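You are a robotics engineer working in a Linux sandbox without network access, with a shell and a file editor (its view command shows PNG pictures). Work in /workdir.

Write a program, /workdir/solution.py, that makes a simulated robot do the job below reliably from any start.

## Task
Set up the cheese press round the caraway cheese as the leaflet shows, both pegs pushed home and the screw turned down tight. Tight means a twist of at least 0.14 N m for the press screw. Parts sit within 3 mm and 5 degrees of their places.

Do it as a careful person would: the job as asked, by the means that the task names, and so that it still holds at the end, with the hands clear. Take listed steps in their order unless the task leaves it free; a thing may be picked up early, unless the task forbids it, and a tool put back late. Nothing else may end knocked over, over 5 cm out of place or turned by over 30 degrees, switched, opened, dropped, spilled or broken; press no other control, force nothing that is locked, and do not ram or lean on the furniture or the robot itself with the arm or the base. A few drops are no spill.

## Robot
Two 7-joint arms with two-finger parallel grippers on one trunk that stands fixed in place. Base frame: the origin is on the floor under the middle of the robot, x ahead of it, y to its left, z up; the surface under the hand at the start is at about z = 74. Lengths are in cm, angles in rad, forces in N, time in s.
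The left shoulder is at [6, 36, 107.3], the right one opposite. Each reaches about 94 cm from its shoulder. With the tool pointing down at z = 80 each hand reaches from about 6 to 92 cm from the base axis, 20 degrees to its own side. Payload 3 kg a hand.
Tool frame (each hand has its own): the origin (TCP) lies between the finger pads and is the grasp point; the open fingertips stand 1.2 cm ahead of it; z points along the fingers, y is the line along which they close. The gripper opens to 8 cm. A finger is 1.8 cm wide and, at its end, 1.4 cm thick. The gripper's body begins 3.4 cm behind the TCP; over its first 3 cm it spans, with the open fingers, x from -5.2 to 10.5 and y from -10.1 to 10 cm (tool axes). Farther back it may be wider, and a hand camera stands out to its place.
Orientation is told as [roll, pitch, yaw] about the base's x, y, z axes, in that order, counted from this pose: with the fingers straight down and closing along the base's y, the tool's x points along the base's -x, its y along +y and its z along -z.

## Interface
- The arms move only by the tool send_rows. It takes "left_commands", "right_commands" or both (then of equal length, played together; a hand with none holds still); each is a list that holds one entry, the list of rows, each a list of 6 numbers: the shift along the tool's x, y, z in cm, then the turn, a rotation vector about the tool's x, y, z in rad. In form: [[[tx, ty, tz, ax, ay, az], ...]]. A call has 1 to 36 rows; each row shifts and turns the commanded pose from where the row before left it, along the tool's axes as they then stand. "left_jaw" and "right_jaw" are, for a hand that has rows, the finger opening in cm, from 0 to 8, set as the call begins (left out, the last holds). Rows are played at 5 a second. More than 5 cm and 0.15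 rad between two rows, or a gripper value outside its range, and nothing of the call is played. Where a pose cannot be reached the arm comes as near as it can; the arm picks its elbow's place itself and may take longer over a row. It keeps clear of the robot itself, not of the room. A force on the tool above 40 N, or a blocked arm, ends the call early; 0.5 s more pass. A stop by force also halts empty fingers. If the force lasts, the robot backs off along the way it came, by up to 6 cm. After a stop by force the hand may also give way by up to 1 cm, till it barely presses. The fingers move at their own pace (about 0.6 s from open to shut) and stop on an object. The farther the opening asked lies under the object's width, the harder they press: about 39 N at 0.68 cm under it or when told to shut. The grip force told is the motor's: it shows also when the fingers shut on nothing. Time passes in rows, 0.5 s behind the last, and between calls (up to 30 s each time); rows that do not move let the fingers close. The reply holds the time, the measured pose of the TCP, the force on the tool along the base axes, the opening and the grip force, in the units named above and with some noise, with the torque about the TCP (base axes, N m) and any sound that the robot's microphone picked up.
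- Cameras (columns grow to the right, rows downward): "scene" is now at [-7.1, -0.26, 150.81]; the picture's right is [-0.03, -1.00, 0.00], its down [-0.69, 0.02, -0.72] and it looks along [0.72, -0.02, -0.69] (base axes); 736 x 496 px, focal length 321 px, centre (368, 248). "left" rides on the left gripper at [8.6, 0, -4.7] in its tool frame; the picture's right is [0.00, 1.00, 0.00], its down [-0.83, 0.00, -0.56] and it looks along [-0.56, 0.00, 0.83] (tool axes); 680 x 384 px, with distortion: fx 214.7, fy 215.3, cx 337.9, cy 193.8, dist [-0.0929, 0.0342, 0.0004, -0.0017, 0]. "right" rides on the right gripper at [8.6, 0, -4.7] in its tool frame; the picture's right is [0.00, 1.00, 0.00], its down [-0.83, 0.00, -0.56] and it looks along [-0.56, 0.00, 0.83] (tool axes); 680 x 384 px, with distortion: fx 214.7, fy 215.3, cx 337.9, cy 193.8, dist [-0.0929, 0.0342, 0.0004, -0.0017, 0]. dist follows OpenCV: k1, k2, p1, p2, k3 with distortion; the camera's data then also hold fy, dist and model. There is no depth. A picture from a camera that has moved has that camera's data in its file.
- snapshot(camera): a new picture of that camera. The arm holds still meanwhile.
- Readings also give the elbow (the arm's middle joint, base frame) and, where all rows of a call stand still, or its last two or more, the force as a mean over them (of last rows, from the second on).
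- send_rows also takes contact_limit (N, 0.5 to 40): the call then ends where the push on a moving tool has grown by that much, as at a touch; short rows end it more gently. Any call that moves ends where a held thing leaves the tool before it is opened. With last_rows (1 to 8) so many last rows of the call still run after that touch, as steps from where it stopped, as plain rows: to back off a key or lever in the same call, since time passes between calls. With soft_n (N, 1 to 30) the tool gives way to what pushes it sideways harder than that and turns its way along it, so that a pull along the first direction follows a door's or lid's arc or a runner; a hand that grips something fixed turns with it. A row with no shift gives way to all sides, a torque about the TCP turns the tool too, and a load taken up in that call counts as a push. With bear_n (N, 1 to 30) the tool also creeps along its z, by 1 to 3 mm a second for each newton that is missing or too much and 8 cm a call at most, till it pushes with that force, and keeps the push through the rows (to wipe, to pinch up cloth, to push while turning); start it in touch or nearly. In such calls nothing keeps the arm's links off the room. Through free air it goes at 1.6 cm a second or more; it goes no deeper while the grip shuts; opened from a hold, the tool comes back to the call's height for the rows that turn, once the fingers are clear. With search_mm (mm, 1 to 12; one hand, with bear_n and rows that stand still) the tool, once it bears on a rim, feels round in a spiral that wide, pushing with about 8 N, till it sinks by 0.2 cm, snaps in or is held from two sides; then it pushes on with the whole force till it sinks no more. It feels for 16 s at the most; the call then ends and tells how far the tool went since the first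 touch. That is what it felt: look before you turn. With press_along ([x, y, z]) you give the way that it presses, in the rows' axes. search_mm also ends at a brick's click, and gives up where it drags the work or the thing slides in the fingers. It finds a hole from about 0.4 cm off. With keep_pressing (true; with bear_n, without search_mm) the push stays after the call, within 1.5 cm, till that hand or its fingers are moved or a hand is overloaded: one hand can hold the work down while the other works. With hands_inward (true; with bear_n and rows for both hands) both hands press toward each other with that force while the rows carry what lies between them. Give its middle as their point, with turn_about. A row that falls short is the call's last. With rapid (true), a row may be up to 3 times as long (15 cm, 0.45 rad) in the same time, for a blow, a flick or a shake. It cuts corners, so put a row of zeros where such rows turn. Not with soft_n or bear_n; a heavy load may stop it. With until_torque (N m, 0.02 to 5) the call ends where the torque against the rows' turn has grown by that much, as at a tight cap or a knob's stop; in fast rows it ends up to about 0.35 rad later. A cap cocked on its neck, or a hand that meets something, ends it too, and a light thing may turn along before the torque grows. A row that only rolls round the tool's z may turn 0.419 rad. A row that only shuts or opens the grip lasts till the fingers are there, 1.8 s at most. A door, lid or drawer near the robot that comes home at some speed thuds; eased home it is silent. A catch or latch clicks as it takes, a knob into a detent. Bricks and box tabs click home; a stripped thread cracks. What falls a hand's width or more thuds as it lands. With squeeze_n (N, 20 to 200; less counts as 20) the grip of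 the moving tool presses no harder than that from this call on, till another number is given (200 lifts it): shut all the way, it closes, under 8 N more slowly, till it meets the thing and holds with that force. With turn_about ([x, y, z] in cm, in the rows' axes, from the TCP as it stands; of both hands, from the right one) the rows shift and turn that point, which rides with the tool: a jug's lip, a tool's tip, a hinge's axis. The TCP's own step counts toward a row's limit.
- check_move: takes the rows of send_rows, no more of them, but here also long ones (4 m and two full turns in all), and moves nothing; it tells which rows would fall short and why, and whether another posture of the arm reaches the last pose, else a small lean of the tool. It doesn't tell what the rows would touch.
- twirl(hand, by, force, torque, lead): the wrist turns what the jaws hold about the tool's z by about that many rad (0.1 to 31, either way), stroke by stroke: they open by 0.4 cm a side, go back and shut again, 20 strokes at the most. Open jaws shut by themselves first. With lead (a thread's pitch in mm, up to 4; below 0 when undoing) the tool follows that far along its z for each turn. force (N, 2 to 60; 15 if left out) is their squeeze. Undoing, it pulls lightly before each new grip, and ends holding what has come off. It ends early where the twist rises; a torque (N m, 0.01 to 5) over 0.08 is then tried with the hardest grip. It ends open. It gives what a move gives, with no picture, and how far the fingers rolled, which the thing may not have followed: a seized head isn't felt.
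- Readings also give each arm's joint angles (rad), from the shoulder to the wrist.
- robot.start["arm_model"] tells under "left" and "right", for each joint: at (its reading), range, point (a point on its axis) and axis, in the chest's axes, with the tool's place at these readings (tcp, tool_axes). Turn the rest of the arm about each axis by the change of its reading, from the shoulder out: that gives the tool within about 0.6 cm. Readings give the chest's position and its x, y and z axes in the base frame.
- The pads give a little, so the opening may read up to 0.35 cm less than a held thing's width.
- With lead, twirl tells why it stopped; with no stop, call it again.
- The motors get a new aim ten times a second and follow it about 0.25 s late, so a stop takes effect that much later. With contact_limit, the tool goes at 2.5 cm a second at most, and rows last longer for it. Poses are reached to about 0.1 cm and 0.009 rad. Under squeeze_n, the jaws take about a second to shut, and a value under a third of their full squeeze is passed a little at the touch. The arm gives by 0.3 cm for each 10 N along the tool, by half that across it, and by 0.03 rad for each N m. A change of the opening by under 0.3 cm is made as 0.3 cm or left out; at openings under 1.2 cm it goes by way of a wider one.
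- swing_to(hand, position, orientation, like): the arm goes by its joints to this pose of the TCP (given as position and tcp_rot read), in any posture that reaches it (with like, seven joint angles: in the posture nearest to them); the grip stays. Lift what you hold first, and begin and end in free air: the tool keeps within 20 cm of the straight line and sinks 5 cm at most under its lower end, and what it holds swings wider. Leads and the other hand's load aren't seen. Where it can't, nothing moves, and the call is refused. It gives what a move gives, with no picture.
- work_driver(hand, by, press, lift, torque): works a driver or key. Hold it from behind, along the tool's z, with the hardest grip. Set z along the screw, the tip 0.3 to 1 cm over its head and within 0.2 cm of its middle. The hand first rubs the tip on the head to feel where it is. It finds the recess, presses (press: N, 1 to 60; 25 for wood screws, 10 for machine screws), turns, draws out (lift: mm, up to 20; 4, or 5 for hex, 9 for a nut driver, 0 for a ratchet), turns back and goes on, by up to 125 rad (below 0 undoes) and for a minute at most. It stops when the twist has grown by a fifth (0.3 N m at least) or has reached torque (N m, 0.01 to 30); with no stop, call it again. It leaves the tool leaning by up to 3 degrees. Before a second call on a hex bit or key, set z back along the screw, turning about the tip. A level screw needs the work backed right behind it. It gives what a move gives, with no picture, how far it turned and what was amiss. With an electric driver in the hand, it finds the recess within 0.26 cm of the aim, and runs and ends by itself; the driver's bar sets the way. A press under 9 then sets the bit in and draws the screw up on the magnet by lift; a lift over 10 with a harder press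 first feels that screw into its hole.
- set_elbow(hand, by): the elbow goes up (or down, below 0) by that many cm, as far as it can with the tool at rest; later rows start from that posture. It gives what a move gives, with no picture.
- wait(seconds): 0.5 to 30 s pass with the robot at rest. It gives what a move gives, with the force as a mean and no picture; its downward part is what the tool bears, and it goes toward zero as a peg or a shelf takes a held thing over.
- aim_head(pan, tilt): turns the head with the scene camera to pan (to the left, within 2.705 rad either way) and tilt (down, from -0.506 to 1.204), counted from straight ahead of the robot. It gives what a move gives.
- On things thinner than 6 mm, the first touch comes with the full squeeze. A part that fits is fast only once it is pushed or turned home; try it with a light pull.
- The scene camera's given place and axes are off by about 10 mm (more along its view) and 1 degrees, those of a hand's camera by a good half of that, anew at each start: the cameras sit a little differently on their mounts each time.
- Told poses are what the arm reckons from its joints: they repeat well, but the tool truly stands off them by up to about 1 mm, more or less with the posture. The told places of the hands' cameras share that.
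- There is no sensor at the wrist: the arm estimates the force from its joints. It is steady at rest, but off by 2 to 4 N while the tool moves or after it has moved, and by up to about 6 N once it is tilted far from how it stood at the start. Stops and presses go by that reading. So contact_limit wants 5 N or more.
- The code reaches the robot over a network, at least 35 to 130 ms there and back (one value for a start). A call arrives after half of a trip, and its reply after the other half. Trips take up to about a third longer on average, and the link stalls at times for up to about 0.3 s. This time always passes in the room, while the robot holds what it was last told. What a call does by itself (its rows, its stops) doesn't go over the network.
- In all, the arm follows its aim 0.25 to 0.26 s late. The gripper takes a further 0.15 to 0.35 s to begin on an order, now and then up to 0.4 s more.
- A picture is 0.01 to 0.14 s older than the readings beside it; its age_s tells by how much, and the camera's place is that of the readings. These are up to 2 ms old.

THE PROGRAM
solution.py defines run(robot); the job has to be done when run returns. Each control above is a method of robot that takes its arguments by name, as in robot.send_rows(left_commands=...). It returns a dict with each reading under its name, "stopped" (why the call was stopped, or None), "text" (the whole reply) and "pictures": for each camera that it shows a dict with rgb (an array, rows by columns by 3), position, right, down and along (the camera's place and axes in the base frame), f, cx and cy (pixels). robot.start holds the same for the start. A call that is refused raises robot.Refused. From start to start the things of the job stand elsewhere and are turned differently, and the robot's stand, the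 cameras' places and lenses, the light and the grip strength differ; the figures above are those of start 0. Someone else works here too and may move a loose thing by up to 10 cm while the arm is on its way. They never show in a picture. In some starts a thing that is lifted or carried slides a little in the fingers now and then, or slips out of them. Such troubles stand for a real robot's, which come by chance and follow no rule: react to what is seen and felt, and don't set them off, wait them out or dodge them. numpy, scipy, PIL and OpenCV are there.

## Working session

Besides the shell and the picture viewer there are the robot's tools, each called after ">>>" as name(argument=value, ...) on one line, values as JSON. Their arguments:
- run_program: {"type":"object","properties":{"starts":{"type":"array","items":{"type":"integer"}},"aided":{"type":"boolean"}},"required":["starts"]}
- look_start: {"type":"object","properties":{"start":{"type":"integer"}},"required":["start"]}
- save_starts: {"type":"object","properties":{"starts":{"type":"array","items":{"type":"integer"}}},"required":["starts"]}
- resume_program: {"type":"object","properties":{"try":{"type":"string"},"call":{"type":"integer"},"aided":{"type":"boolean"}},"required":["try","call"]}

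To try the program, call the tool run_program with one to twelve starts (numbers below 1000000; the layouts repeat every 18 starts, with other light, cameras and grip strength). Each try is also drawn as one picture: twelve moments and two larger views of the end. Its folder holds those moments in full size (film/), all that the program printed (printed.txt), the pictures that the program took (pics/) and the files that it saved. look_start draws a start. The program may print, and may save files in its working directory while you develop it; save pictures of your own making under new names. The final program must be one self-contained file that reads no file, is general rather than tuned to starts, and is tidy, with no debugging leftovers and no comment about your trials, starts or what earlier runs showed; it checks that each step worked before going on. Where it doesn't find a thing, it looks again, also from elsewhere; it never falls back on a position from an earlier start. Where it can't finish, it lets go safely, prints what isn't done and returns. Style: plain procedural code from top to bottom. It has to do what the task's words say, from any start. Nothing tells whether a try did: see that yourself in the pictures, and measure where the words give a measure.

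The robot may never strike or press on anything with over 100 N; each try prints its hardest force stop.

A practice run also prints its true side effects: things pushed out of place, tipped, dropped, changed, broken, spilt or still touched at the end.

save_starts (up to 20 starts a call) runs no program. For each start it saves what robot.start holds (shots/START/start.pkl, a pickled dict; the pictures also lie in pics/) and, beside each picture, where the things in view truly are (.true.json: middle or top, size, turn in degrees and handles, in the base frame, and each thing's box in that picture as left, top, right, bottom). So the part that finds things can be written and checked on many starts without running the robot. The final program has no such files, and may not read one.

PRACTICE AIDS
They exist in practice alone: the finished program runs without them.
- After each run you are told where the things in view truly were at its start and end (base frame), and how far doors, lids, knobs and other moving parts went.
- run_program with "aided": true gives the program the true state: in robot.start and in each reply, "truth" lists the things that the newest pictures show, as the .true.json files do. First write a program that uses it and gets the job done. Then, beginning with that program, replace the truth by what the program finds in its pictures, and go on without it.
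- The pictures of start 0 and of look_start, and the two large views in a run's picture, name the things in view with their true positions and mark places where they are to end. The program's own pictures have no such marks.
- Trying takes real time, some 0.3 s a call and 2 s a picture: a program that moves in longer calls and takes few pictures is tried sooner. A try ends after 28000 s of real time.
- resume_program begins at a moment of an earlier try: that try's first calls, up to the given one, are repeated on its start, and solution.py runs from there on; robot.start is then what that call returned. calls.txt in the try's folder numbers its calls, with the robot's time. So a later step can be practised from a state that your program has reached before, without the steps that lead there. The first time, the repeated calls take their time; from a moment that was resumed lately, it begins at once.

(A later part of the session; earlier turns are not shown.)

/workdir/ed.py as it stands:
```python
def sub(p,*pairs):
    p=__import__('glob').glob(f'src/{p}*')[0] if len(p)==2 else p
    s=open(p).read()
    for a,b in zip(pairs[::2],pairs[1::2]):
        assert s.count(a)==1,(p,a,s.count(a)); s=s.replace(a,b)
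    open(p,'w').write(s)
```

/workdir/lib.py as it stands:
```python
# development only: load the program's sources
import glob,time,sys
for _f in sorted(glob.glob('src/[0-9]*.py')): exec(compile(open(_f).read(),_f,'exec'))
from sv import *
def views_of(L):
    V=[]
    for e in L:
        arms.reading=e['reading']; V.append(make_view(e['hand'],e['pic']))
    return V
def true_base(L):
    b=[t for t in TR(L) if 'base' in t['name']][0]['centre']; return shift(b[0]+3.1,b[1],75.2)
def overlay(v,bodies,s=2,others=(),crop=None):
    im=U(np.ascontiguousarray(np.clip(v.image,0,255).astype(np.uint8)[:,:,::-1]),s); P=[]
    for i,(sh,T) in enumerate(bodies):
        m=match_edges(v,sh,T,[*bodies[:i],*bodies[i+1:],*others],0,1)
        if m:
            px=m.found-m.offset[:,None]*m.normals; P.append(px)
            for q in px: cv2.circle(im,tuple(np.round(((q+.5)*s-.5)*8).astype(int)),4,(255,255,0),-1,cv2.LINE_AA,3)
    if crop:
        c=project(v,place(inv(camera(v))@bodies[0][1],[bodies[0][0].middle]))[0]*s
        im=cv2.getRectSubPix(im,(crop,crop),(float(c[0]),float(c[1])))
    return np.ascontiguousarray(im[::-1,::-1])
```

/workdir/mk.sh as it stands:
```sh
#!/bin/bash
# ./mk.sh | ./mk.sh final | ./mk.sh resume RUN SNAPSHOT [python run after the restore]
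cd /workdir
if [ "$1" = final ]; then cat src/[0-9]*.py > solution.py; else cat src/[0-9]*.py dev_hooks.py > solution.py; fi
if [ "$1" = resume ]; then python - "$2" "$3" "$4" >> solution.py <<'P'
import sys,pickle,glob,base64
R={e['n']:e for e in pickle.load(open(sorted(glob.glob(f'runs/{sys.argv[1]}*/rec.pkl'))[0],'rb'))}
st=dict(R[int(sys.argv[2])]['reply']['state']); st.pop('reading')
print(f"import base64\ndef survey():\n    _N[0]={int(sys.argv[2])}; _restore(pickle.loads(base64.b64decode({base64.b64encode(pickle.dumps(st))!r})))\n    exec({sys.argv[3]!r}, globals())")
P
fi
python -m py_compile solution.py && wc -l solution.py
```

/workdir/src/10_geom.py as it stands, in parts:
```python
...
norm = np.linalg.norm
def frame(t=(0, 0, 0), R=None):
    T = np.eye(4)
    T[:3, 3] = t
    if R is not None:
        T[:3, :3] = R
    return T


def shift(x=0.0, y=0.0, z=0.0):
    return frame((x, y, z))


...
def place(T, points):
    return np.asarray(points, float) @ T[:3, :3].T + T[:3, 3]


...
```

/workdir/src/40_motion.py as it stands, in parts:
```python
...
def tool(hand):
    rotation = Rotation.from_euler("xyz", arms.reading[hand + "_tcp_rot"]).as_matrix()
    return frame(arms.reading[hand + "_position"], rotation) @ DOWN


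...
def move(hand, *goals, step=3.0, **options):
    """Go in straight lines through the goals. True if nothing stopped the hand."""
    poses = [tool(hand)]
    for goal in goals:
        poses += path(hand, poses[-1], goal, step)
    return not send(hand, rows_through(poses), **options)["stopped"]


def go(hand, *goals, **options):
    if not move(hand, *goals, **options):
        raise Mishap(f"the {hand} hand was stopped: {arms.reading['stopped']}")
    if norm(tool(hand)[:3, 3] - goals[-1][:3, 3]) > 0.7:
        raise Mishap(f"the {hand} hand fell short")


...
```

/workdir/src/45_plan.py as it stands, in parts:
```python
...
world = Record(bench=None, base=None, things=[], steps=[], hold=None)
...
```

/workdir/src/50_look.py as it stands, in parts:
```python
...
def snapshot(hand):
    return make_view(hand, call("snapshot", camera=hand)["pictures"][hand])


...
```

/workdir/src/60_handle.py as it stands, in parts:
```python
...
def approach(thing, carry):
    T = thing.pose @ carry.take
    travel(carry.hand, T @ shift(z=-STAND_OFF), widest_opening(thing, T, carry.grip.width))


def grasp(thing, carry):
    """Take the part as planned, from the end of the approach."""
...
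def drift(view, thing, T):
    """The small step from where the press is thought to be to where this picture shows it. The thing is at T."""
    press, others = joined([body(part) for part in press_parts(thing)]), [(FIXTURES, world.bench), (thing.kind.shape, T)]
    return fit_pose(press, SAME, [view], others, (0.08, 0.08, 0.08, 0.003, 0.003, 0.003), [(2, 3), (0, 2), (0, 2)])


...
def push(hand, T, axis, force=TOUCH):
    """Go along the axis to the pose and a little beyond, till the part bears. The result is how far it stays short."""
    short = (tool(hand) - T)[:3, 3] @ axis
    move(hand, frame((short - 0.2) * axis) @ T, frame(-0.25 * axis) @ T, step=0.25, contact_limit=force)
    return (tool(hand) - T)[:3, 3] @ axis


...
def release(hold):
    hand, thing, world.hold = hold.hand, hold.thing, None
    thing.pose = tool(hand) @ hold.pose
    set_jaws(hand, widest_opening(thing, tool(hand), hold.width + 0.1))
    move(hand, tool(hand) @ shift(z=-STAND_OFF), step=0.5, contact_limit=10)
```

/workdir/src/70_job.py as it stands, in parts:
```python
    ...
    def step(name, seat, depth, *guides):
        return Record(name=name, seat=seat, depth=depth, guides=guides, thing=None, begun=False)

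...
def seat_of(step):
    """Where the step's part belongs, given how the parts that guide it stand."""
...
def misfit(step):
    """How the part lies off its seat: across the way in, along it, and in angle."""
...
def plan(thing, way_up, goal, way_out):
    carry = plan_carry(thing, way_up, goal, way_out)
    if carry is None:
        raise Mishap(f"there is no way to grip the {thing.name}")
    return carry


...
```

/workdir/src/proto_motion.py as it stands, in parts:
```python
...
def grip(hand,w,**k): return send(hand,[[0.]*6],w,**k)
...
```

```bash
cd /workdir && cat src/80_* src/90_* dev_hooks.py; cat lg.sh t_time.py
```

```text
# ---------------------------------------------------------------- turning the screw

HANDLE_GRIP, HANDLE_CLEAR, MOST_SPIN = shift(z=4.7) @ DOWN, 6.2, 2.6
PITCH, THREAD_ANGLE, LAST_BIT = 0.2, 12 * np.pi, 0.5
TIGHT_TWIST, FRAME_GIVE = 0.55, 0.08


def wrist_twist(hand):
    return arms.reading[hand + "_wrist_torque"][2]


def roll(hand, angle, row, **options):
    count = int(np.ceil(abs(angle) / row))
    return send(hand, [[0, 0, 0, 0, 0, angle / count]] * count, **options)


def spin_room(hand):
    """How far the wrist can still roll, back and on."""
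    return spin_of(hand, tool(hand)) - MID_SPIN[hand] + np.array([-MOST_SPIN, MOST_SPIN])


def handle_pose(step, hand, direction):
    """Of the two grips on the screw's handle, the one that leaves the wrist more room to turn it."""
    options = [world.bench @ step.seat @ S @ HANDLE_GRIP for S in HALF_TURN]
    return max((T for T in options if abs(spin_of(hand, T) - MID_SPIN[hand]) < MOST_SPIN),
               key=lambda T: np.sign(direction) * spin_of(hand, T))


def over_screw(step, hand, direction):
    travel(hand, handle_pose(step, hand, direction) @ shift(z=-STAND_OFF), HANDLE_CLEAR)
    return drift(snapshot(hand), step.thing, step.thing.pose)


def bear(hand, depth):
    T = tool(hand)
    way = 0.2 * unit((SHOULDER[hand] - T[:3, 3]) * [1, 1, 0]) - Z
    send(hand, [[*(depth / 4 * way @ T[:3, :3]), 0, 0, 0]] * 4)


def take_handle(hand, T, depth):
    """Grip the handle and bear down on it: otherwise the posts rock, and that shakes the pegs out.

    The arm gives outward under that load, which would shove the press, so it draws inward as much."""
    back = spin_of(hand, tool(hand)) - spin_of(hand, T)
    if abs(back) > 0.2:
        roll(hand, back, 0.35)
    go(hand, T, step=0.5, contact_limit=10)
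    set_jaws(hand, 0, squeeze_n=200)
    if abs(opening(hand) - 1.3) > 0.4:
        raise Mishap("the fingers did not close on the screw's handle")
    spin = spin_of(hand, tool(hand))
    bear(hand, depth)
    return spin


def leave_handle(step, hand, spin):
    """Let go, and note how far the screw has gone since the wrist stood at this spin."""
    turned = spin - spin_of(hand, tool(hand))
    step.seat = step.seat @ shift(z=-turned * PITCH / (2 * np.pi)) @ turn(Z, -turned)
    step.thing.pose, step.angle_left = seat_of(step), step.angle_left - turned
    set_jaws(hand, HANDLE_CLEAR)


def wind(step, hand):
    """Turn the screw, stroke by stroke, till only the last bit is left. The result is the wrist's twist after each."""
    aim, twists, stopped = over_screw(step, hand, step.angle_left - LAST_BIT), [], False
    while abs(angle := step.angle_left - LAST_BIT) > 0.1 and not stopped:
        spin = take_handle(hand, aim @ handle_pose(step, hand, angle), 0.5)
        stroke = np.clip(angle, *np.clip(spin_room(hand), -np.pi, np.pi))
        stopped = roll(hand, stroke, abs(stroke) / 9.5, until_torque=0.8)["stopped"]
        twists.append(wrist_twist(hand))
        leave_handle(step, hand, spin)
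    move(hand, tool(hand) @ shift(z=-STAND_OFF), step=0.5, contact_limit=10)
    return twists


def nip_up(step, hand, idle):
    """Turn the screw in small steps till the wrist's twist is well over the idle one. True if it came to that.

    The frame twists with it, and is eased back before the fingers open."""
    aim, tight = over_screw(step, hand, 1), False
    for _ in range(4):
        spin = take_handle(hand, aim @ handle_pose(step, hand, 1), 1.0)
        while not tight and spin_room(hand)[1] > 0:
            roll(hand, 0.02, 0.01)
            tight = wrist_twist(hand) - idle > TIGHT_TWIST or opening(hand) > 1.6
        roll(hand, -FRAME_GIVE, 0.01)
        bear(hand, -0.5)
        leave_handle(step, hand, spin)
        if tight:
            step.angle_left = 0.0
            break
    move(hand, tool(hand) @ shift(z=-STAND_OFF), step=0.5, contact_limit=10)
    return tight


def tighten(step):
    """Run the screw down, see to the pegs, and tighten it; slacken it again if a peg has moved. True if it is tight."""
    pegs = [other for other in world.steps if other.name == "peg"]
    hand = max(HANDS, key=lambda hand: stretch_left(hand, seat_of(step) @ HANDLE_GRIP))
    step.angle_left, idle, tight = THREAD_ANGLE, [], False
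    for _ in range(5):
        try:
            tight = False
            idle += wind(step, hand)
            inspect(hand, [*pegs, step])
            high = misfit(step)[1]
            if step.thing.sure and high > 0.3:
                step.seat = step.seat @ shift(z=high)
                step.angle_left += np.pi * int(2 * high / PITCH - 1)
                raise Mishap("the thread has not taken")
            for peg in pegs:
                complete(peg)
            tight = nip_up(step, hand, np.median(idle))
            inspect(hand, [other for other in world.steps if other.name != "pressing board"])
            if tight and all(seated(peg) for peg in pegs):
                break
        except Mishap as mishap:
            print(f"screw: {mishap}")
            recover()
    for peg in pegs:
        if not seated(peg):
            complete(peg)
    return tight


def run(robot):
    arms.robot, arms.reading = robot, robot.start
    arms.balance = {hand: 1.0 for hand in HANDS}
    arms.mount = {hand: MOUNT for hand in HANDS}
    world.things = [Record(name=name, kind=KINDS[name], pose=None, sure=False, failed=[])
                    for name in ("base", "leaflet", "pressing board", "crossbar", "drain board", "cheese",
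                                 "post", "post", "cup", "screw", "peg", "peg")]
    world.base, world.steps, world.bench, world.hold = world.things[0], make_steps(), None, None
    tight = False
    try:
        survey()
        for step in world.steps:
            complete(step)
        tight = tighten(world.steps[-1])
    except (Mishap, Stuck) as reason:
        print(f"Giving up: {reason}.")
    if world.bench is not None:
        recover()
        for hand in HANDS:
            with suppress(Mishap):
                travel(hand, PARKED[hand])
    undone = [f"{step.name} not in place" for step in world.steps if not seated(step)] + ["screw not tight"] * (not tight)
    print("Not done: " + ", ".join(undone) + "." if undone else "The press is set up and tight.")


# ======== development only ========
import pickle, time as _time, traceback as _tb
_LOG = open('log.txt', 'w'); _REC = []; _N = [0]; _TRUTH = {}
def dbg(*a): print(_N[0], f"{arms.reading['time_s']:.0f}s", *a, file=_LOG, flush=True)
def _r(v, n=2): return np.round(np.asarray(v, float), n).tolist()
_call = call
def call(control, **a):
    if _N[0] > 1100: raise SystemExit
    r = _call(control, **a); _N[0] += 1
    e = {k: v for k, v in r.items() if k not in ('pictures', 'arm_model')}
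    if control == 'snapshot':
        p = dict(r['pictures'][a['camera']]); p['png'] = cv2.imencode('.png', p.pop('rgb'))[1]; e['pic'] = p
        e['state'] = _state()
    _REC.append(dict(n=_N[0], control=control, args=a, reply=e))
    if r.get('stopped'): dbg('   stopped:', r['stopped'][:90])
    if 'sound' in r.get('text', '').lower() or 'thud' in r.get('text', ''): dbg('   text:', [l for l in r['text'].split('\n') if 'ound' in l or 'thud' in l])
    if control == 'snapshot':
        for t in r.get('truth') or []:
            if 'tilt' in t:
                old = _TRUTH.setdefault(t['name'], [])
                now = (*t['centre'], t['yaw'], t['tilt'])
                if not any(norm(np.subtract(now[:3], o[:3])) < 0.15 and abs(now[3] - o[3]) < 2 and abs(now[4] - o[4]) < 2 for o in old):
                    if len(old) >= (2 if 'peg' in t['name'] or 'post' in t['name'] else 1) and world.base.pose is not None:
                        dbg('   truth', t['name'], _r(np.subtract(now[:3], world.bench[:3, 3])), now[3:])
                    old.append(now)
    return r
def _state():
    h = world.hold
    return dict(mount=dict(arms.mount), balance=dict(arms.balance), bench=world.bench, reading={k: v for k, v in arms.reading.items() if k not in ('pictures', 'arm_model')},
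                things=[(t.name, t.pose, t.sure, None) for t in world.things], steps=[(s.thing and [t is s.thing for t in world.things].index(True), s.begun, s.seat) for s in world.steps],
                hold=h and dict(hand=h.hand, i=[t is h.thing for t in world.things].index(True), pose=h.pose, width=h.width))
def _wrap(name, after=None, before=None):
    f = globals()[name]
    def g(*a, **k):
        b = before(*a, **k) if before else None
        r = f(*a, **k)
        if after: after(r, b, *a, **k)
        return r
    globals()[name] = g
_S = [None]
_wrap('evidence', lambda r, b, *a: _S.__setitem__(0, (r.edges, r.colour)))
_wrap('survey', lambda r, b: dbg('survey', _r(world.bench[:3, 3]), [(t.name[:5], t.sure) for t in world.things[1:] if not t.sure]))
_wrap('find', lambda r, b, t: dbg('found', t.name, _r(place(inv(world.bench) @ t.pose, t.kind.middle)), _r(t.pose[:3, 2])))
_wrap('plan_carry', lambda r, b, t, *a: dbg('PLAN', t.name, r and [(c.hand, round(float(c.cost), 1), _r(c.grip.width), round(float(np.degrees(np.arccos(-(c.goal @ c.grip.pose)[2, 2]))))) for c in r.route]))
_wrap('confirm', lambda r, b, t, h: dbg(' confirm', _r(_S[0]), _r(untwist(inv(b @ frame(t.kind.middle)) @ t.pose @ frame(t.kind.middle)))), lambda t, h: t.pose)
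_wrap('grasp', lambda r, b, t, c: dbg(' picked', r.width, c.grip.width, _r(untwist(inv(t.pose @ c.take) @ tool(r.hand)))))
def _held(r, b, h):
    dbg(' held', _r(evidence(h.thing.kind, r.tool @ h.pose, [r], bodies(h.thing)).edges), _r(untwist(h.pose @ inv(b))))
_wrap('measure_hold', _held, lambda h: h.pose)
_wrap('drift', lambda r, b, v, t, T: dbg(' drift', _r(place(r, T[:3, 3]) - T[:3, 3]), _r(untwist(r)[3:], 3)))
_wrap('hole_of', lambda r, b, post, bar, h, axis: dbg(' hole', _r(r - place(post.pose, HOLE))))
_wrap('push', lambda r, b, h, T, *a: dbg(' push short', round(r, 2), _r((tool(h) - T)[:3, 3]), _r(arms.reading[h + '_force'], 0)))
_wrap('inspect', lambda r, b, h, steps: dbg(' inspect', *[f"{s.name[:3]}{'' if s.thing.sure else '?'}{_r(misfit(s))}".replace(' ', '').replace('0.', '.') for s in steps]))
_wrap('recover', None, lambda: 'Mishap' in _tb.format_exc() and dbg('RECOVER', _tb.format_exc().strip().split('\n')[-1].split(': ', 1)[-1]))
def _restore(st):
    arms.mount = dict(st['mount']); arms.balance = dict(st['balance']); world.bench = st['bench']
    for t, (n, T, s, u) in zip(world.things, st['things']): t.pose, t.sure = T, s
    for s, (i, b, seat) in zip(world.steps, st['steps']): s.thing, s.begun, s.seat = i and world.things[i], b, seat
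    h = st['hold']; world.hold = h and Record(hand=h['hand'], thing=world.things[h['i']], pose=h['pose'], width=h['width'])
def TRUE(*names):
    r = _call("snapshot", camera="scene"); _N[0] += 1
    B = np.round(world.bench[:3, 3] * [1, 1, 0]) + [0, 0, 75.2]
    return ' '.join(f"{t['name'].split()[-1][:4]}{_r(np.array(t['centre']) - B, 1)}{t['yaw']:.0f}/{t['tilt']}".replace(' ', '') for n in names
                    for t in sorted(r['truth'], key=lambda t: t['centre'][1])[:] if n.strip('+-') in t['name'] and (n[-1] not in '+-' or (t['centre'][1] > B[1]) == (n[-1] == '+')))
_run = run
def run(robot):
    t0 = _time.time()
    try: _run(robot)
    except BaseException: dbg(_tb.format_exc()); raise
    finally:
        dbg('end', round(_time.time() - t0), 's real'); pickle.dump(_REC, open('rec.pkl', 'wb'))
_wrap('wind', lambda r, b, s, h: dbg(' wind', h, len(r), _r(np.median(r)) if r else None, _r(s.angle_left)))
_wrap('leave_handle', None, lambda s, h, spin: s.angle_left < 0.7 and dbg(' leave', _r(s.angle_left - spin + spin_of(h, tool(h)), 3)))
#!/bin/bash
# compact log: ./lg.sh RUN[_startS] [grep pattern] [width] [from] [to]
D=runs/$1; [ -d $D ] || D=$(ls -d runs/$1*)
for d in $D; do echo "== $d"; grep -E "${2:-.}" $d/log.txt | awk -v a=${4:-0} -v b=${5:-99999} '$1+0>=a && $1+0<=b' | grep -v 'jar\|switch' | cut -d' ' -f1,3- | sed -E 's/-0\.0([],)])/0\1/g; s/([^0-9])0\.0([],)])/\10\2/g; s/([^0-9])0\./\1./g; s/, /,/g; s/ +/ /g; s/stopped: stopped in/stop/; s/: the force on the tool changed.*//' | cut -c1-${3:-170}; done
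# true offsets (mm) of the press's parts from their nominal places, whenever they change
import sys,pickle,numpy as np
G={'base':(-3.1,0),'post+':(0,8),'post-':(0,-8),'cheese':(0,0),'pressing':(0,0),'crossbar':(0,0),'peg+':(-.5,8),'peg-':(-.5,-8)}
for rn in sys.argv[1:]:
    R=pickle.load(open(f'runs/{rn}/rec.pkl','rb')); L=[l.split() for l in open(f'runs/{rn}/log.txt')]
    ev={int(l[0]):' '.join(l[2:4])[:12] for l in L if len(l)>3 and l[2] in('PLAN','wind','leave')}
    B=None; cur={}; last=''; print('==',rn,list(G)); tag=''
    for e in R:
        tag=ev.get(e['n'],tag)
        for t in (e['reply'].get('truth') or []) if e['control']=='snapshot' else []:
            c=np.array(t['centre'])
            if B is None:
                if 'base' in t['name']: B=c+[3.1,0,0]
                continue
            for k,g in G.items():
                if k.strip('+-') in t['name'] and ('base' in t['name'])==(k=='base') and 'leaf' not in t['name'] and np.abs(c[:2]-B[:2]-g).max()<.8 and (k=='base' or c[2]>80):
                    cur[k]=','.join(str(int(round(10*v))) for v in c[:2]-B[:2]-g)
        s=' '.join(f"{cur.get(k,'-'):>5}" for k in G)
        if s!=last and 'crossbar' in cur and (e['n']==len(R) or R[min(e['n'],len(R)-1)]['control']!='snapshot'):
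            if last[:5]!=s[:5] or tag!=ltag or 1 and tag.startswith(('wind','leave')): print(e['n'],s,tag)
            last=s; ltag=tag
```

```bash
cd /workdir && ls runs | tail -15; ./lg.sh 031_start36 . 200 325 400 | head -50; ls runs/031_start36/ runs/031_start36/pics | head -30; cat t_h.py t_call.py
```

```text
028_start10
029_start10
030_start10
031_start19
031_start21
031_start22
031_start23
031_start24
031_start27
031_start30
031_start34
031_start35
031_start36
031_start38
031_start43
== runs/031_start36
326 truth press peg [-3.02,-7.85,14.04] (-90.0,90)
326 hole [-.02,.01,0]
328 truth press peg [-2.42,-7.95,14.04] (-90.0,91)
328 hole [0,0,-.01]
330 truth press peg [-1.92,-7.95,14.14] (-90.0,90)
330 hole [-.01,-.02,-.01]
336 truth press peg [-.22,-7.95,14.04] (-90.0,90)
340 inspect peg[.04,-.08,.0]
340 PLAN screw [('right',6.7,5.0,60)]
342 confirm [.69,1.0] [.03,-.01,-.07,.02,.01,0]
344 picked 4.94 5.0 [.01,-.02,-.01,0,0,.01]
346 truth press screw [10.48,-39.05,4.14] (11.0,103)
346 held .75 [-.04,-.01,-.01,0,.01,0]
350 truth press screw [-.02,.15,16.94] (-150.0,1)
350 held .8 [-.03,0,0,0,.02,0]
350 drift [.06,-.03,.05] [-.001,.003,.004]
351 push short -.29 [.03,-.05,-.29] [-1.0,-1.0,3.0]
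355 truth press screw [-.22,.35,14.84] (-142.0,13)
359 inspect scr?[.1,.04,.02]
366 inspect scr?[.17,.11,.02]
374 found screw [-.26,.3,14.82] [-.19,.1,.98]
374 PLAN screw [('left',1.7,1.4,0)]
376 drift [-.02,-.01,-.05] [.001,0,0]
377 stop row 12 (left hand)
378 stop row 4 (left hand)
378 RECOVER the fingers met something on their way to the screw
383 truth press screw [-.22,.35,14.84] (-138.0,16)
387 inspect scr?[.1,.13,.01]
395 found screw [-.3,.33,14.75] [-.2,.15,.97]
395 PLAN screw [('left',1.7,1.4,0)]
397 drift [-.03,.03,.11] [.001,-.004,-.001]
398 stop row 10 (left hand)
399 stop row 3 (left hand)
399 RECOVER the fingers met something on their way to the screw
runs/031_start36/:
calls.txt
film
film.png
log.txt
pics
printed.txt
rec.pkl
solution.py

runs/031_start36/pics:
000_left.json
000_left.png
000_right.json
000_right.png
000_scene.json
000_scene.png
005_left.json
005_left.png
008_right.json
008_right.png
013_left.json
013_left.png
015_left.json
015_left.png
018_left.json
018_left.png
020_left.json
020_left.png
023_left.json
exec(open('lib.py').read())
import pickle,glob
R={e['n']:e for e in pickle.load(open(sorted(glob.glob(f'runs/{sys.argv[1]}*/rec.pkl'))[0],'rb'))}
def LOAD(n):
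    e=R[n]; st=e['reply']['state']
    arms.mount=dict(st['mount']); arms.balance=dict(st['balance']); world.bench=st['bench']; arms.reading=st['reading']
    world.things=[Record(name=nm,kind=KINDS[nm],pose=T,sure=s,failed=[]) for nm,T,s,_ in st['things']]
    world.base=world.things[0]; world.steps=make_steps()
    for s,(i,b,seat) in zip(world.steps,st['steps']): s.thing,s.begun,s.seat=i and world.things[i],b,seat
    h=st['hold']; world.hold=h and Record(hand=h['hand'],thing=world.things[h['i']],pose=h['pose'],width=h['width'])
    p=dict(e['reply']['pic']); p['rgb']=cv2.imdecode(p['png'],1)
    return make_view(e['args']['camera'],p)
def held_pic(n):
    v=LOAD(n); h=world.hold
    print(n,opening(h.hand),evidence(h.thing.kind,v.tool@h.pose,[v],bodies(h.thing)))
    return overlay(v,[(h.thing.kind.shape,v.tool@h.pose)],2,bodies(h.thing),crop=600)
if len(sys.argv)>2: cv2.imwrite('v/h.png',np.hstack([held_pic(int(n)) for n in sys.argv[2:]]))
import sys,pickle,numpy as np
R={e['n']:e for e in pickle.load(open(f'runs/{sys.argv[1]}/rec.pkl','rb'))}
for n in map(int,sys.argv[2:]):
    e=R[n]; r=e['reply']; a=e['args']; h='left' if 'left_commands' in a or a.get('hand')=='left' or a.get('camera')=='left' else 'right'
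    q=R[max(k for k in R if k<n and h+'_force' in R[k]['reply'])]['reply']
    print(n,e['control'],h,len(a.get(h+'_commands',[[]])[0]),{k:v for k,v in a.items() if 'commands' not in k},r.get(h+'_position'),'F',q[h+'_force'],'->',r.get(h+'_force'),'w',r.get(h+'_width'),'J',np.round(r.get(h+'_joint angles',[]),1).tolist(),(r.get('stopped') or '')[16:150])
```

```bash
cd /workdir && cat > t_ch.py <<'E'
import sys,re,glob
for d in sys.argv[1:]:
  for f in sorted(glob.glob(f'runs/{d}*/log.txt')):
    on=False; out=[]
    for l in open(f):
        w=l.split()
        if len(w)>3 and w[2]=='PLAN': on=w[3]=='cheese'
        if on and (w[2]!='truth' or 'cheese' in l and 'base' not in l and 'drain' not in l) and w[2] not in('stopped:',):
            s=' '.join([w[0]]+w[2:]); s=re.sub(r'-?0\.0(?=[\],)])','0',s).replace(', ',',').replace('0.','.').replace('caraway cheese','').replace('truth','T')
            out.append(s)
    print('==',f); print('\n'.join(out))
E
python t_ch.py 031_start36 031_start30 031_start38 | cut -c1-120
```

```text
== runs/031_start36/log.txt
116 PLAN cheese [('right',2.3,4.4,20)]
119 confirm [.96,1.0] [-.01,.09,0,-.01,.01,-.01]
121 picked 4.06 4.3999999999999995 [.04,-.01,.08,0,0,0]
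123 T  [-.02,-18.95,5.74] (-90,0)
123 held .97 [-.27,.02,.15,0,.04,0]
127 T  [-.02,.05,9.34] (-90,2)
127 held .76 [-.03,0,-.36,0,.01,0]
127 drift [.04,.03,.01] [0,0,.001]
129 T  [-.02,-.25,9.14] (-90,3)
129 held .42 [.91,-.03,.37,0,-.08,0]
129 drift [.02,-.03,-.01] [-.002,.002,.001]
131 T  [-.02,.65,8.74] (-90,3)
131 held .94 [-.99,.03,.15,-.01,.06,0]
131 drift [.04,.01,0] [0,0,0]
133 T  [.08,-.15,9.54] (-90,1)
133 held .84 [-.02,.01,-.4,0,.05,0]
133 drift [.02,.05,.06] [.002,.001,.002]
135 push short -.16 [.04,-.04,-.16] [-1.0,-1.0,0]
140 T  [.08,-.35,8.14] (-90,0)
144 inspect che[.37,.04,.02]
144 PLAN cheese [('right',3.0,4.4,20)]
146 confirm [.92,1.0] [.02,.01,-.04,-.01,-.01,0]
148 picked 4.12 4.3999999999999995 [-.05,0,-.08,0,0,0]
150 T  [.08,-.35,8.94] (-90,0)
150 held .73 [-.21,0,-.01,0,.02,0]
154 held .78 [-.01,0,-.04,0,.01,0]
154 drift [.03,.03,.04] [0,-.002,0]
155 push short -.01 [.05,0,-.01] [-1.0,0,0]
164 inspect che[.3,.07,.02]
164 PLAN cheese [('right',3.1,4.4,20)]
166 confirm [.9,1.0] [.01,.02,-.04,-.01,-.01,.01]
168 picked 4.11 4.3999999999999995 [-.03,-.04,0,0,0,0]
170 held .81 [-.19,0,.04,0,-.01,0]
174 T  [-.02,-.15,9.14] (-90,1)
174 held .82 [-.06,0,-.03,0,.05,0]
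174 drift [.05,.03,.03] [.002,-.001,-.001]
176 held .59 [-.02,0,0,0,-.02,0]
176 drift [.04,.06,.05] [.001,0,0]
177 push short -.13 [.01,-.02,-.13] [0,0,1.0]
186 inspect che[.32,.04,.02]
186 PLAN cheese [('right',3.1,4.4,20)]
188 confirm [.92,1.0] [.04,.01,-.04,-.01,0,.01]
190 picked 4.12 4.3999999999999995 [-.05,-.01,.01,0,0,0]
192 held .84 [-.24,-.01,-.17,0,.05,0]
196 held .63 [0,0,.02,0,0,0]
196 drift [.02,0,-.04] [0,.001,0]
197 push short .01 [.01,.05,.01] [-1.0,1.0,1.0]
206 inspect che[.28,.05,.02]
206 PLAN cheese [('right',3.1,4.4,20)]
208 confirm [.91,1.0] [.03,0,-.05,-.02,-.01,0]
210 picked 4.1 4.3999999999999995 [.05,-.05,.06,0,0,0]
212 held .85 [-.25,-.01,.02,.01,-.01,-.01]
216 held .83 [.17,.01,-.01,0,-.25,0]
216 drift [.02,.01,-.03] [-.002,-.001,0]
218 T  [-.02,-.25,8.84] (-90,9)
218 held .93 [-.24,0,.34,0,.17,0]
218 drift [.09,-.07,.06] [.001,0,0]
220 T  [-.02,-.05,9.34] (-90,0)
220 held .89 [-.07,0,0,0,.02,0]
220 drift [.04,-.04,-.01] [.001,.001,.001]
221 push short -.28 [-.02,.01,-.28] [-1.0,-2.0,-1.0]
226 T  [-.02,-.15,8.14] (-90,0)
230 inspect che[.23,.05,.02]
== runs/031_start30/log.txt
117 PLAN cheese [('right',2.6,4.4,20)]
120 confirm [.96,1.0] [-.03,.07,-.01,0,.01,-.01]
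122 picked 4.1 4.3999999999999995 [.05,0,-.01,0,0,0]
124 T  [-.13,-18.92,5.77] (-90,0)
124 held .96 [-.19,-.04,.18,.01,.02,0]
128 T  [-.03,-.12,9.27] (-90,1)
128 held .86 [-.03,-.02,.06,0,0,0]
128 drift [-.08,.02,.03] [0,0,.001]
129 push short -.26 [.03,-.04,-.26] [1.0,0,2.0]
134 T  [-.03,-.12,8.17] (-90,0)
138 inspect che[.14,.07,.01]
== runs/031_start38/log.txt
136 PLAN cheese [('right',.7,5.0,0),('left',3.1,4.4,20)]
139 confirm [.97,1.0] [.05,0,-.06,-.01,0,0]
141 picked 4.83 5.0 [-.01,.04,.03,0,-.01,0]
143 T  [-.02,-18.99,5.69] (-90,0)
143 held .99 [.03,0,.07,-.01,-.03,0]
147 T  [-24.22,-7.99,2.69] (180,2)
147 held .99 [0,0,-.02,0,.01,0]
147 drift [.01,0,-.03] [.001,0,0]
148 push short -.04 [.08,-.01,-.04] [0,-1.0,1.0]
153 T  [-24.12,-8.09,.49] (180,0)
159 found cheese [-24.16,-8.11,.53] [0,0,1.0]
159 PLAN cheese [('left',3.1,4.4,20)]
161 confirm [.98,.99] [-.04,.05,-.06,-.01,0,0]
163 picked 4.07 4.3999999999999995 [-.02,-.02,-.02,0,0,0]
165 T  [-24.12,-8.09,4.49] (180,0)
165 held .99 [-.14,.01,.18,0,.02,0]
170 T  [.08,-.09,9.19] (-90,1)
170 held .0 [0,0,0,0,0,0]
170 drift [0,0,0] [0,0,0]
171 push short -.13 [.03,-.03,-.13] [0,0,1.0]
176 T  [-.02,-.09,8.09] (-90,0)
180 inspect che[.14,.07,.02]
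```

```bash
cd /workdir && cat > t_ch2.py <<'E'
import sys,pickle,glob,numpy as np
for d in sys.argv[1:]:
  for f in sorted(glob.glob(f'runs/{d}*/rec.pkl')):
    try: R=pickle.load(open(f,'rb'))
    except Exception: continue
    base=None; out=[]; last=None
    plans=[l.split()[0]+l.split('cheese')[1].strip().replace(' ','').replace("'",'') for l in open(f.replace('rec.pkl','log.txt')) if 'PLAN cheese' in l]
    for e in R:
        if e['control']!='snapshot': continue
        tr={t['name']:t for t in e['reply'].get('truth') or []}
        for n,t in tr.items():
            if 'base' in n: base=np.array(t['centre'])+[3.1,0,0]
        for n,t in tr.items():
            if 'caraway' in n and 'jar' not in n and base is not None:
                c=np.array(t['centre'])-base
                if abs(c[:2]).max()<1 and abs(t['centre'][2]-83.3)<.15:
                    s=f"{int(round(10*c[0]))},{int(round(10*c[1]))}"
                    if s!=last: out.append(f"{e['n']}:{s}")
                    last=s
    if out: print(f.split('/')[1],plans[-1:], ' '.join(out))
E
python t_ch2.py 024 025 026 031; python - <<'E'
import pickle
R=pickle.load(open('/workdir/runs/031_start36/rec.pkl','rb'))
e=[e for e in R if e['n']==140][0]
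for t in e['reply']['truth'][:30]:
    if 'chee' in t['name']: print({k:v for k,v in t.items() if k!='box'})
E
```

```text
024_start16 [] 207:0,1 231:1,1
025_start1 ['116[(right,2.7,4.4,20)]'] 133:1,-1 344:0,-2
025_start14 ['116[(right,2.6,4.4,20)]'] 133:0,-2 320:0,-1 393:0,-2
025_start16 ['117[(right,3.9,5.0,10)]'] 133:1,1 394:2,1 441:1,1
025_start18 ['117[(right,2.4,4.4,20)]'] 136:1,0 353:0,0 360:0,1 396:1,1 405:2,0
025_start20 ['140[(left,2.9,4.4,20)]'] 157:-1,0 370:-1,-1
025_start25 ['152[(left,3.2,4.4,20)]'] 171:-1,-1 315:0,-1
025_start3 ['263[(right,3.9,5.0,10)]'] 281:1,-1 360:2,-1 418:-2,-1 486:-3,-1
025_start6 ['162[(left,6.8,4.4,20)]'] 158:0,-3 172:0,-2 405:0,-3 452:-1,-3
026_start10 ['160[(left,5.3,4.4,20)]'] 156:1,-1 176:1,0 410:0,-1 538:1,-1
026_start11 ['118[(right,3.2,5.0,10)]'] 134:0,0 371:1,-1 428:0,-1
026_start13 ['165[(left,4.1,4.4,20)]'] 160:0,-2 181:0,-1
026_start14 ['156[(right,3.1,4.4,20)]'] 152:0,-2 172:0,-1 512:-1,-1
026_start15 ['161[(left,3.9,4.4,20)]'] 157:0,-2 177:1,0 413:0,0
026_start25 ['153[(left,2.7,4.4,20)]'] 169:0,0 458:-1,0
026_start3 ['117[(right,3.6,5.0,10)]'] 133:0,0 205:1,0 368:0,-1 413:1,-1
026_start8 ['169[(right,3.7,5.0,10)]'] 185:0,0 208:0,-1 312:0,0 399:1,-1 445:0,-1
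031_start21 ['117[(right,3.7,5.0,10)]'] 133:1,1 400:1,0 465:0,0
031_start30 ['117[(right,2.6,4.4,20)]'] 134:0,-1 386:0,-2
031_start34 ['118[(right,4.0,5.0,10)]'] 134:0,1 367:0,0 430:1,0
031_start36 ['206[(right,3.1,4.4,20)]'] 140:1,-4 160:1,-3 226:0,-2 246:1,-2 404:0,-2 590:0,-3
031_start38 ['159[(left,3.1,4.4,20)]'] 176:0,-1 389:0,-2
{'name': 'caraway cheese', 'centre': [65.1, 0.6, 83.3], 'size': [9.3, 5.6, 3.4], 'yaw': -90.0, 'tilt': 0, 'foot_top_z': [81.6, 85.0]}
{'name': 'cheese press base', 'centre': [61.9, 1.0, 78.2], 'size': [22.0, 13.4, 6.0], 'yaw': -90.0, 'tilt': 0, 'foot_top_z': [75.2, 81.2]}
{'name': 'cheese press leaflet', 'centre': [90.7, -10.6, 87.3], 'size': [42.0, 19.3, 26.5], 'yaw': -91.0, 'tilt': 0, 'foot_top_z': [74.0, 100.5]}
```

```bash
cd /workdir && python t_time.py 031_start21 031_start30 031_start34 031_start38 | cut -c1-80; ./lg.sh 031_start21 'inspect|wind|leave|PLAN' 150 300; ./lg.sh 031_start30 'inspect|wind|leave|PLAN' 150 300;
```

```text
== 031_start21 ['base', 'post+', 'post-', 'cheese', 'pressing', 'crossbar', 'peg
168   0,0   0,1   0,1   1,1   0,2   1,2     -     - PLAN crossba
196   0,0   0,1   1,1   1,1   0,2   1,0     -     - PLAN peg
312   0,0   0,1   0,1   1,1   1,2   1,1  -1,1   0,1 PLAN screw
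400   0,0   1,0  0,-1   1,0   1,0   0,0   0,0  -1,0 wind left
410   0,0   1,0  0,-1   1,0   1,0   0,0   2,1  -1,0 wind left
421   0,0   1,0  0,-1   1,0   1,0   0,0   2,0   1,0 wind left
465   1,0   1,0  0,-1   1,0   1,0   1,0   3,0   0,0 leave -0.007
== 031_start30 ['base', 'post+', 'post-', 'cheese', 'pressing', 'crossbar', 'peg
170   0,0   0,1   0,0  0,-1  -1,0  0,-1     -     - PLAN crossba
201   0,0  -1,1   0,0  0,-1  -1,0   0,1     -     - PLAN peg
261   0,0   1,0   1,0  0,-1  1,-1   1,0  1,-1   1,0 PLAN screw
386   0,0  1,-1 -1,-1  0,-2   0,0  0,-1   1,0  -5,1 wind left
396   0,0  1,-1 -1,-1  0,-2   0,0  0,-1   3,0  -5,1 wind left
408   0,0  1,-1  0,-1  0,-2   0,0  1,-1   2,0   2,0 wind left
460   0,0  1,-1 -1,-1  0,-2   0,0  0,-1   2,0 -1,-1 leave -0.052
== 031_start34 ['base', 'post+', 'post-', 'cheese', 'pressing', 'crossbar', 'peg
169   0,0   0,0   0,0   0,1  -1,0  -1,0     -     - PLAN crossba
206   0,0   0,1   0,1   0,1  -1,0   1,1   2,1     - PLAN peg
279   0,0   0,1   0,0   0,1  -1,0   1,1   0,1   0,0 PLAN screw
367   0,0  0,-1 -1,-1   0,0  -1,0   0,0   1,0 -2,-1 wind left
382   0,0  0,-1 -1,-1   0,0  -1,0   0,0  1,-1  1,-1 wind left
430   0,0  1,-1 -1,-1   1,0   0,0   0,0  2,-1 -1,-1 leave -0.035
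== 031_start38 ['base', 'post+', 'post-', 'cheese', 'pressing', 'crossbar', 'peg
211   0,0  1,-1  0,-1  0,-1   1,0  0,-1     -     - PLAN crossba
248   0,0  1,-1  0,-1  0,-1   2,0   1,0   2,0     - PLAN peg
389   0,0   1,0  0,-1  0,-2   2,1  0,-1   1,0  -2,0 wind left
401   0,0   1,0  0,-1  0,-2   2,1  0,-1   1,0   1,0 wind left
446   0,0  1,-1  0,-1  0,-2   2,1   1,0   2,0   0,0 leave -0.02
== runs/031_start21
317 inspect scr[.01,-.06,.0]
398 wind left 13 .0 .5
404 inspect peg[.03,.17,.04] peg[.08,.17,.01] scr[.02,.04,.01]
414 inspect peg[.09,-.0,.01]
425 inspect peg[.06,-.03,.0]
461 leave -.007
469 inspect cup[.09,.1,.0] dra[.08,.09,.01] pos[.03,.05,.01] pos[.06,.03,.02] che[.07,.11,.01] cro[.02,.08,.01] peg[.08,-.05,.02] peg[.09,.06,.01] scr
== runs/031_start30
310 inspect scr[.03,-.02,.0]
384 wind left 12 -.02 .58
390 inspect peg[.1,.01,.07] peg[.08,.9,.02] scr[.01,.0,.0]
400 inspect peg[.09,-.1,.02]
412 inspect peg[.03,-.08,.0]
456 leave -.052
464 inspect cup[.06,.05,.02] dra[.09,.06,.02] pos[.06,.06,.0] pos[.06,.01,.01] che[.09,.05,.01] cro[.02,.07,.01] peg[.09,-.07,.03] peg[.09,.07,.02] sc
```

```bash
cd /workdir && python - <<'E'
from ed import sub
sub('70', '''    thing, seat = step.thing, seat_of(step)
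    along = max(misfit(step)[1], 0)
    thing.pose = seat @ shift(z=along)
    carry = plan(thing, 0 * Z, seat, 0 * Z)
    approach(thing, carry)
    seat = drift(snapshot(carry.hand), thing, thing.pose) @ seat
    thing.pose = seat @ shift(z=along)
    hold = grasp(thing, carry)
    world.hold = None
    push(hold.hand, seat @ carry.take, seat[:3, 2])
    release(hold)
    return hold.hand
''', '''    thing, seat, along = step.thing, seat_of(step), max(misfit(step)[1], 0)
    carry = plan(thing, 0 * Z, seat, 0 * Z)
    approach(thing, carry)
    seen = drift(snapshot(carry.hand), thing, thing.pose)
    thing.pose = seen @ thing.pose
    hold, world.hold = grasp(thing, carry), None
    T = min((seen @ seat @ S @ carry.grip.pose for S in thing.kind.turns), key=lambda T: norm(T - tool(hold.hand)))
    move(hold.hand, shift(z=along) @ T, step=0.25, contact_limit=10)
    push(hold.hand, T, Z)
    release(hold)
    return hold.hand
''',
'''# How far off, across and in angle, a part may be for a push to seat it. Nothing guides the cheese.
PUSHABLE = {"peg": (0.6, 0.25), "screw": (0.9, 0.5), "cheese": (0, 0)}''',
'''# How far off, across and in angle, a part may be for a push to seat it.
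PUSHABLE = {"peg": (0.6, 0.25), "screw": (0.9, 0.5), "cheese": (0.8, 0.2)}''',
'shift(2.6, 8, 14.05)','shift(2.48, 8, 14.05)','shift(2.6, -8, 14.05)','shift(2.56, -8, 14.05)',
'place(seat, 6.8 * Z)','place(seat, 6.88 * Z)')
sub('60','go(hand, frame(-0.2 * axis) @ T, step=0.25)','go(hand, frame(-0.15 * axis) @ T, step=0.25)')
E
./mk.sh; cat t_find.py; cat lib.py | head -30
```

```text
1615 solution.py
# redo the survey's search on a run's pictures and compare with the truth at the start
import sys
A=sys.argv[1:]
for rn in A:
    sys.argv=['',rn]; exec(open('t_h.py').read())
    n0=int([l for l in open(f'runs/{rn}/log.txt') if 'survey' in l][0].split()[0])
    S=[k for k in R if R[k]['control']=='snapshot']; V=[LOAD(k) for k in S if k<=n0]
    TRU={}
    for k in S:
        if k<=n0:
            for t in R[k]['reply'].get('truth') or []: TRU[t['name'],tuple(np.round(t['centre']))]=t
    LOAD(min(k for k in S if k>n0)); world.base.pose=world.bench; t0=time.time()
    find_loose_things(V)
    o=[]
    for th in world.things[1:]:
        c=[t for t in TRU.values() if th.name in t['name'] and 'base' not in t['name'] and ('leaf' in t['name'])==(th.name=='leaflet')]
        if th.pose is None: o.append(th.name[:4]+' none'); continue
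        m=place(th.pose,th.kind.shape.middle); e=min([norm(m-t['centre']) for t in c],default=-1)
        o.append(f"{th.name[:4]}{'' if th.sure else '?'} {e:.1f}({support(th.kind,th.pose,nearest_views(V,m),bodies(th)):.2f})".replace('0.','.'))
    print(rn,' '.join(o),f'{time.time()-t0:.0f}s',flush=True)
# development only: load the program's sources
import glob,time,sys
for _f in sorted(glob.glob('src/[0-9]*.py')): exec(compile(open(_f).read(),_f,'exec'))
from sv import *
def views_of(L):
    V=[]
    for e in L:
        arms.reading=e['reading']; V.append(make_view(e['hand'],e['pic']))
    return V
def true_base(L):
    b=[t for t in TR(L) if 'base' in t['name']][0]['centre']; return shift(b[0]+3.1,b[1],75.2)
def overlay(v,bodies,s=2,others=(),crop=None):
    im=U(np.ascontiguousarray(np.clip(v.image,0,255).astype(np.uint8)[:,:,::-1]),s); P=[]
    for i,(sh,T) in enumerate(bodies):
        m=match_edges(v,sh,T,[*bodies[:i],*bodies[i+1:],*others],0,1)
        if m:
            px=m.found-m.offset[:,None]*m.normals; P.append(px)
            for q in px: cv2.circle(im,tuple(np.round(((q+.5)*s-.5)*8).astype(int)),4,(255,255,0),-1,cv2.LINE_AA,3)
    if crop:
        c=project(v,place(inv(camera(v))@bodies[0][1],[bodies[0][0].middle]))[0]*s
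        im=cv2.getRectSubPix(im,(crop,crop),(float(c[0]),float(c[1])))
    return np.ascontiguousarray(im[::-1,::-1])
```

```bash
cd /workdir && ./mk.sh resume 031_start36 144 "complete(world.steps[4]); print(TRUE('caraway cheese','base')); raise SystemExit"
```

```text
1619 solution.py
```

>>> resume_program(try="031_start36", call=144, aided=true)

```text
start 36: the program ran to its end; ended at 315 s after 27 calls; force stops 0; side effects: none; picture: runs/032_start36/film.png
truly, at the start (base frame, cm): whey cup middle [65.0, -28.0, 76.7], turned -90.0 degrees; drain board middle [56.4, 24.5, 76.6], turned -90.0 degrees; press post middle [73.0, -15.5, 81.7], turned -90.0 degrees; press post middle [73.0, -22.0, 81.7], turned -90.0 degrees; caraway cheese middle [65.0, -18.0, 76.9], turned -90.0 degrees; pressing board middle [73.5, 24.5, 76.6], turned -90.0 degrees; press crossbar middle [66.0, 24.5, 76.9], turned -90.0 degrees; press peg middle [55.5, -16.0, 76.8], turned -90.0 degrees; press peg middle [55.5, -23.0, 76.8], turned -90.0 degrees; press screw middle [75.5, -38.1, 75.3], turned 11.0 degrees; cheese press base middle [61.9, 1.0, 78.2], turned -90.0 degrees; dark work board middle [64.0, 1.0, 75.9], turned -90.0 degrees; cheese press leaflet middle [90.7, -10.6, 87.3], turned -91.0 degrees
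truly, at the end (base frame, cm): whey cup middle [58.4, 1.1, 78.3], turned -121.0 degrees; drain board middle [64.0, 1.1, 81.0], turned -90.0 degrees; press post middle [65.0, 9.1, 84.3], turned -90.0 degrees; press post middle [65.1, -7.0, 84.3], turned -90.0 degrees; caraway cheese middle [65.0, 1.0, 83.3], turned -90.0 degrees; pressing board middle [73.5, 24.5, 76.6], turned -90.0 degrees; press crossbar middle [66.0, 24.5, 76.9], turned -90.0 degrees; press peg middle [55.5, -15.9, 76.8], turned -91.0 degrees; press peg middle [55.5, -22.9, 76.8], turned -91.0 degrees; press screw middle [75.5, -38.1, 75.3], turned 11.0 degrees; cheese press base middle [61.9, 1.0, 78.2], turned -90.0 degrees; dark work board middle [64.0, 1.0, 75.9], turned -90.0 degrees; cheese press leaflet middle [90.7, -10.6, 87.3], turned -91.0 degrees
chee[0.0,0.0,8.1]-90/0 base[-3.1,0.0,3.0]-90/0
```

```bash
cd /workdir && ./lg.sh 032_start36 . 150; ./mk.sh resume 031_start36 359 "complete(world.steps[9]); print(TRUE('screw','base','peg')); print(tighten(world.steps[9])); print(TRUE('screw','base','peg')); raise SystemExit"
```

```text
== runs/032_start36
152 inspect che[.37,.09,.02]
152 PLAN cheese [('right',5.2,4.4,20)]
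157 drift [-.01,.03,-.01] [0,.001,-.003]
159 picked 4.08 4.3999999999999995 [.01,.03,.04,0,-.01,0]
161 stop row 2 (right hand)
161 push short .07 [-.01,0,.07] [-1.0,-2.0,-1.0]
166 truth caraway cheese [-.02,.05,8.14] (-90.0,0)
170 inspect che[.06,.07,.02]
171 Traceback (most recent call last):
 File "solution.py",line 1610,in run
 try: _run(robot)
 ~~~~^^^^^^^
 File "solution.py",line 1528,in run
 survey()
 ~~~~~~^^
 File "solution.py",line 1619,in survey
 exec("complete(world.steps[4]); print(TRUE('caraway cheese','base')); raise SystemExit",globals())
 ~~~~^^^^^^^^^^^^^^^^^^^^^^^^^^^^^^^^^^^^^^^^^^^^^^^^^^^^^^^^^^^^^^^^^^^^^^^^^^^^^^^^^^^^^^^^^^^^^^^
 File "<string>",line 1,in <module>
SystemExit
171 end 75 s real
1619 solution.py
```

>>> resume_program(try="031_start36", call=359, aided=true)

```text
start 36: the program ran to its end; ended at 1037 s after 188 calls; force stops 0; side effects: none; picture: runs/033_start36/film.png
truly, at the start (base frame, cm): whey cup middle [65.0, -28.0, 76.7], turned -90.0 degrees; drain board middle [56.4, 24.5, 76.6], turned -90.0 degrees; press post middle [73.0, -15.5, 81.7], turned -90.0 degrees; press post middle [73.0, -22.0, 81.7], turned -90.0 degrees; caraway cheese middle [65.0, -18.0, 76.9], turned -90.0 degrees; pressing board middle [73.5, 24.5, 76.6], turned -90.0 degrees; press crossbar middle [66.0, 24.5, 76.9], turned -90.0 degrees; press peg middle [55.5, -16.0, 76.8], turned -90.0 degrees; press peg middle [55.5, -23.0, 76.8], turned -90.0 degrees; press screw middle [75.5, -38.1, 75.3], turned 11.0 degrees; cheese press base middle [61.9, 1.0, 78.2], turned -90.0 degrees; dark work board middle [64.0, 1.0, 75.9], turned -90.0 degrees; cheese press leaflet middle [90.7, -10.6, 87.3], turned -91.0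 degrees
truly, at the end (base frame, cm): whey cup middle [58.4, 1.1, 78.3], turned -122.0 degrees; drain board middle [64.0, 1.1, 81.0], turned -90.0 degrees; press post middle [65.1, 9.0, 84.3], turned -91.0 degrees; press post middle [64.9, -7.1, 84.3], turned -90.0 degrees; caraway cheese middle [65.0, 0.7, 83.3], turned -90.0 degrees; pressing board middle [65.0, 1.0, 85.6], turned -90.0 degrees; press crossbar middle [65.0, 1.0, 87.9], turned -91.0 degrees; press peg middle [64.6, 8.9, 89.2], turned -88.0 degrees; press peg middle [64.3, -7.1, 89.2], turned -90.0 degrees; press screw middle [65.0, 1.0, 88.8], turned -141.0 degrees; cheese press base middle [61.9, 1.0, 78.2], turned -90.0 degrees; dark work board middle [64.0, 1.0, 75.9], turned -90.0 degrees; cheese press leaflet middle [90.7, -10.6, 87.3], turned -91.0 degrees
truly, parts that move: work kitchen light switch turns from 0 (shut) to 14 (open) degrees: 14 at the start, 14 to 14 on the way, 14 at the end; hall light switch turns from 0 (shut) to 14 (open) degrees: 14 at the start, 14 to 14 on the way, 14 at the end
screw: the fingers did not close on the screw
scre[0.2,0.1,14.8]-140/0 base[-3.1,0.0,3.0]-90/0 peg[-0.3,-8.0,14.0]-88/90 peg[-0.3,8.1,14.0]-88/90
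True
scre[0.0,0.0,13.6]-141/0 base[-3.1,0.0,3.0]-90/0 peg[-0.7,-8.1,14.0]-90/90 peg[-0.4,7.9,14.0]-88/90
```

```bash
cd /workdir && ./lg.sh 033_start36 'inspect|wind|leave|PLAN|found|RECO|picked|screw|push|stop' 170
```

```text
== runs/033_start36
366 inspect scr?[.09,.49,.03]
374 found screw [-.23,.29,14.74] [-.2,.09,.98]
374 PLAN screw [('left',1.7,1.4,0)]
378 RECOVER the fingers did not close on the screw
383 truth press screw [-.22,.35,14.84] (-139.0,13)
387 inspect scr[.42,.03,.22]
387 PLAN screw [('left',1.7,1.4,0)]
391 picked 1.4 1.4 [-.01,.04,-.09,-.01,0,0]
393 stop row 2 (left hand)
393 push short .09 [.04,.01,.09] [-1.0,1.0,0]
397 truth press screw [.18,.15,14.84] (-140.0,0)
401 inspect scr[.03,-.03,.01]
476 wind left 12 .02 .5
478 truth press screw [-.02,.05,13.74] (-111.0,0)
482 inspect peg[.06,.09,.01] peg[.06,.19,.03] scr[.01,.06,.0]
494 inspect peg[.05,-.04,.0]
538 leave -.123
542 truth press screw [-.02,.05,13.64] (-141.0,0)
546 inspect cup[.11,.05,.01] dra[.08,.07,.01] pos[.06,.04,.01] pos[.04,.05,.01] che[.18,.06,.01] cro[.01,.07,.01] peg[.08,.06,.03] peg[.06,.19,.0] scr[.02,.04,.02]
 exec("complete(world.steps[9]); print(TRUE('screw','base','peg')); print(tighten(world.steps[9])); print(TRUE('screw','base','peg')); raise SystemExit",globals())
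```

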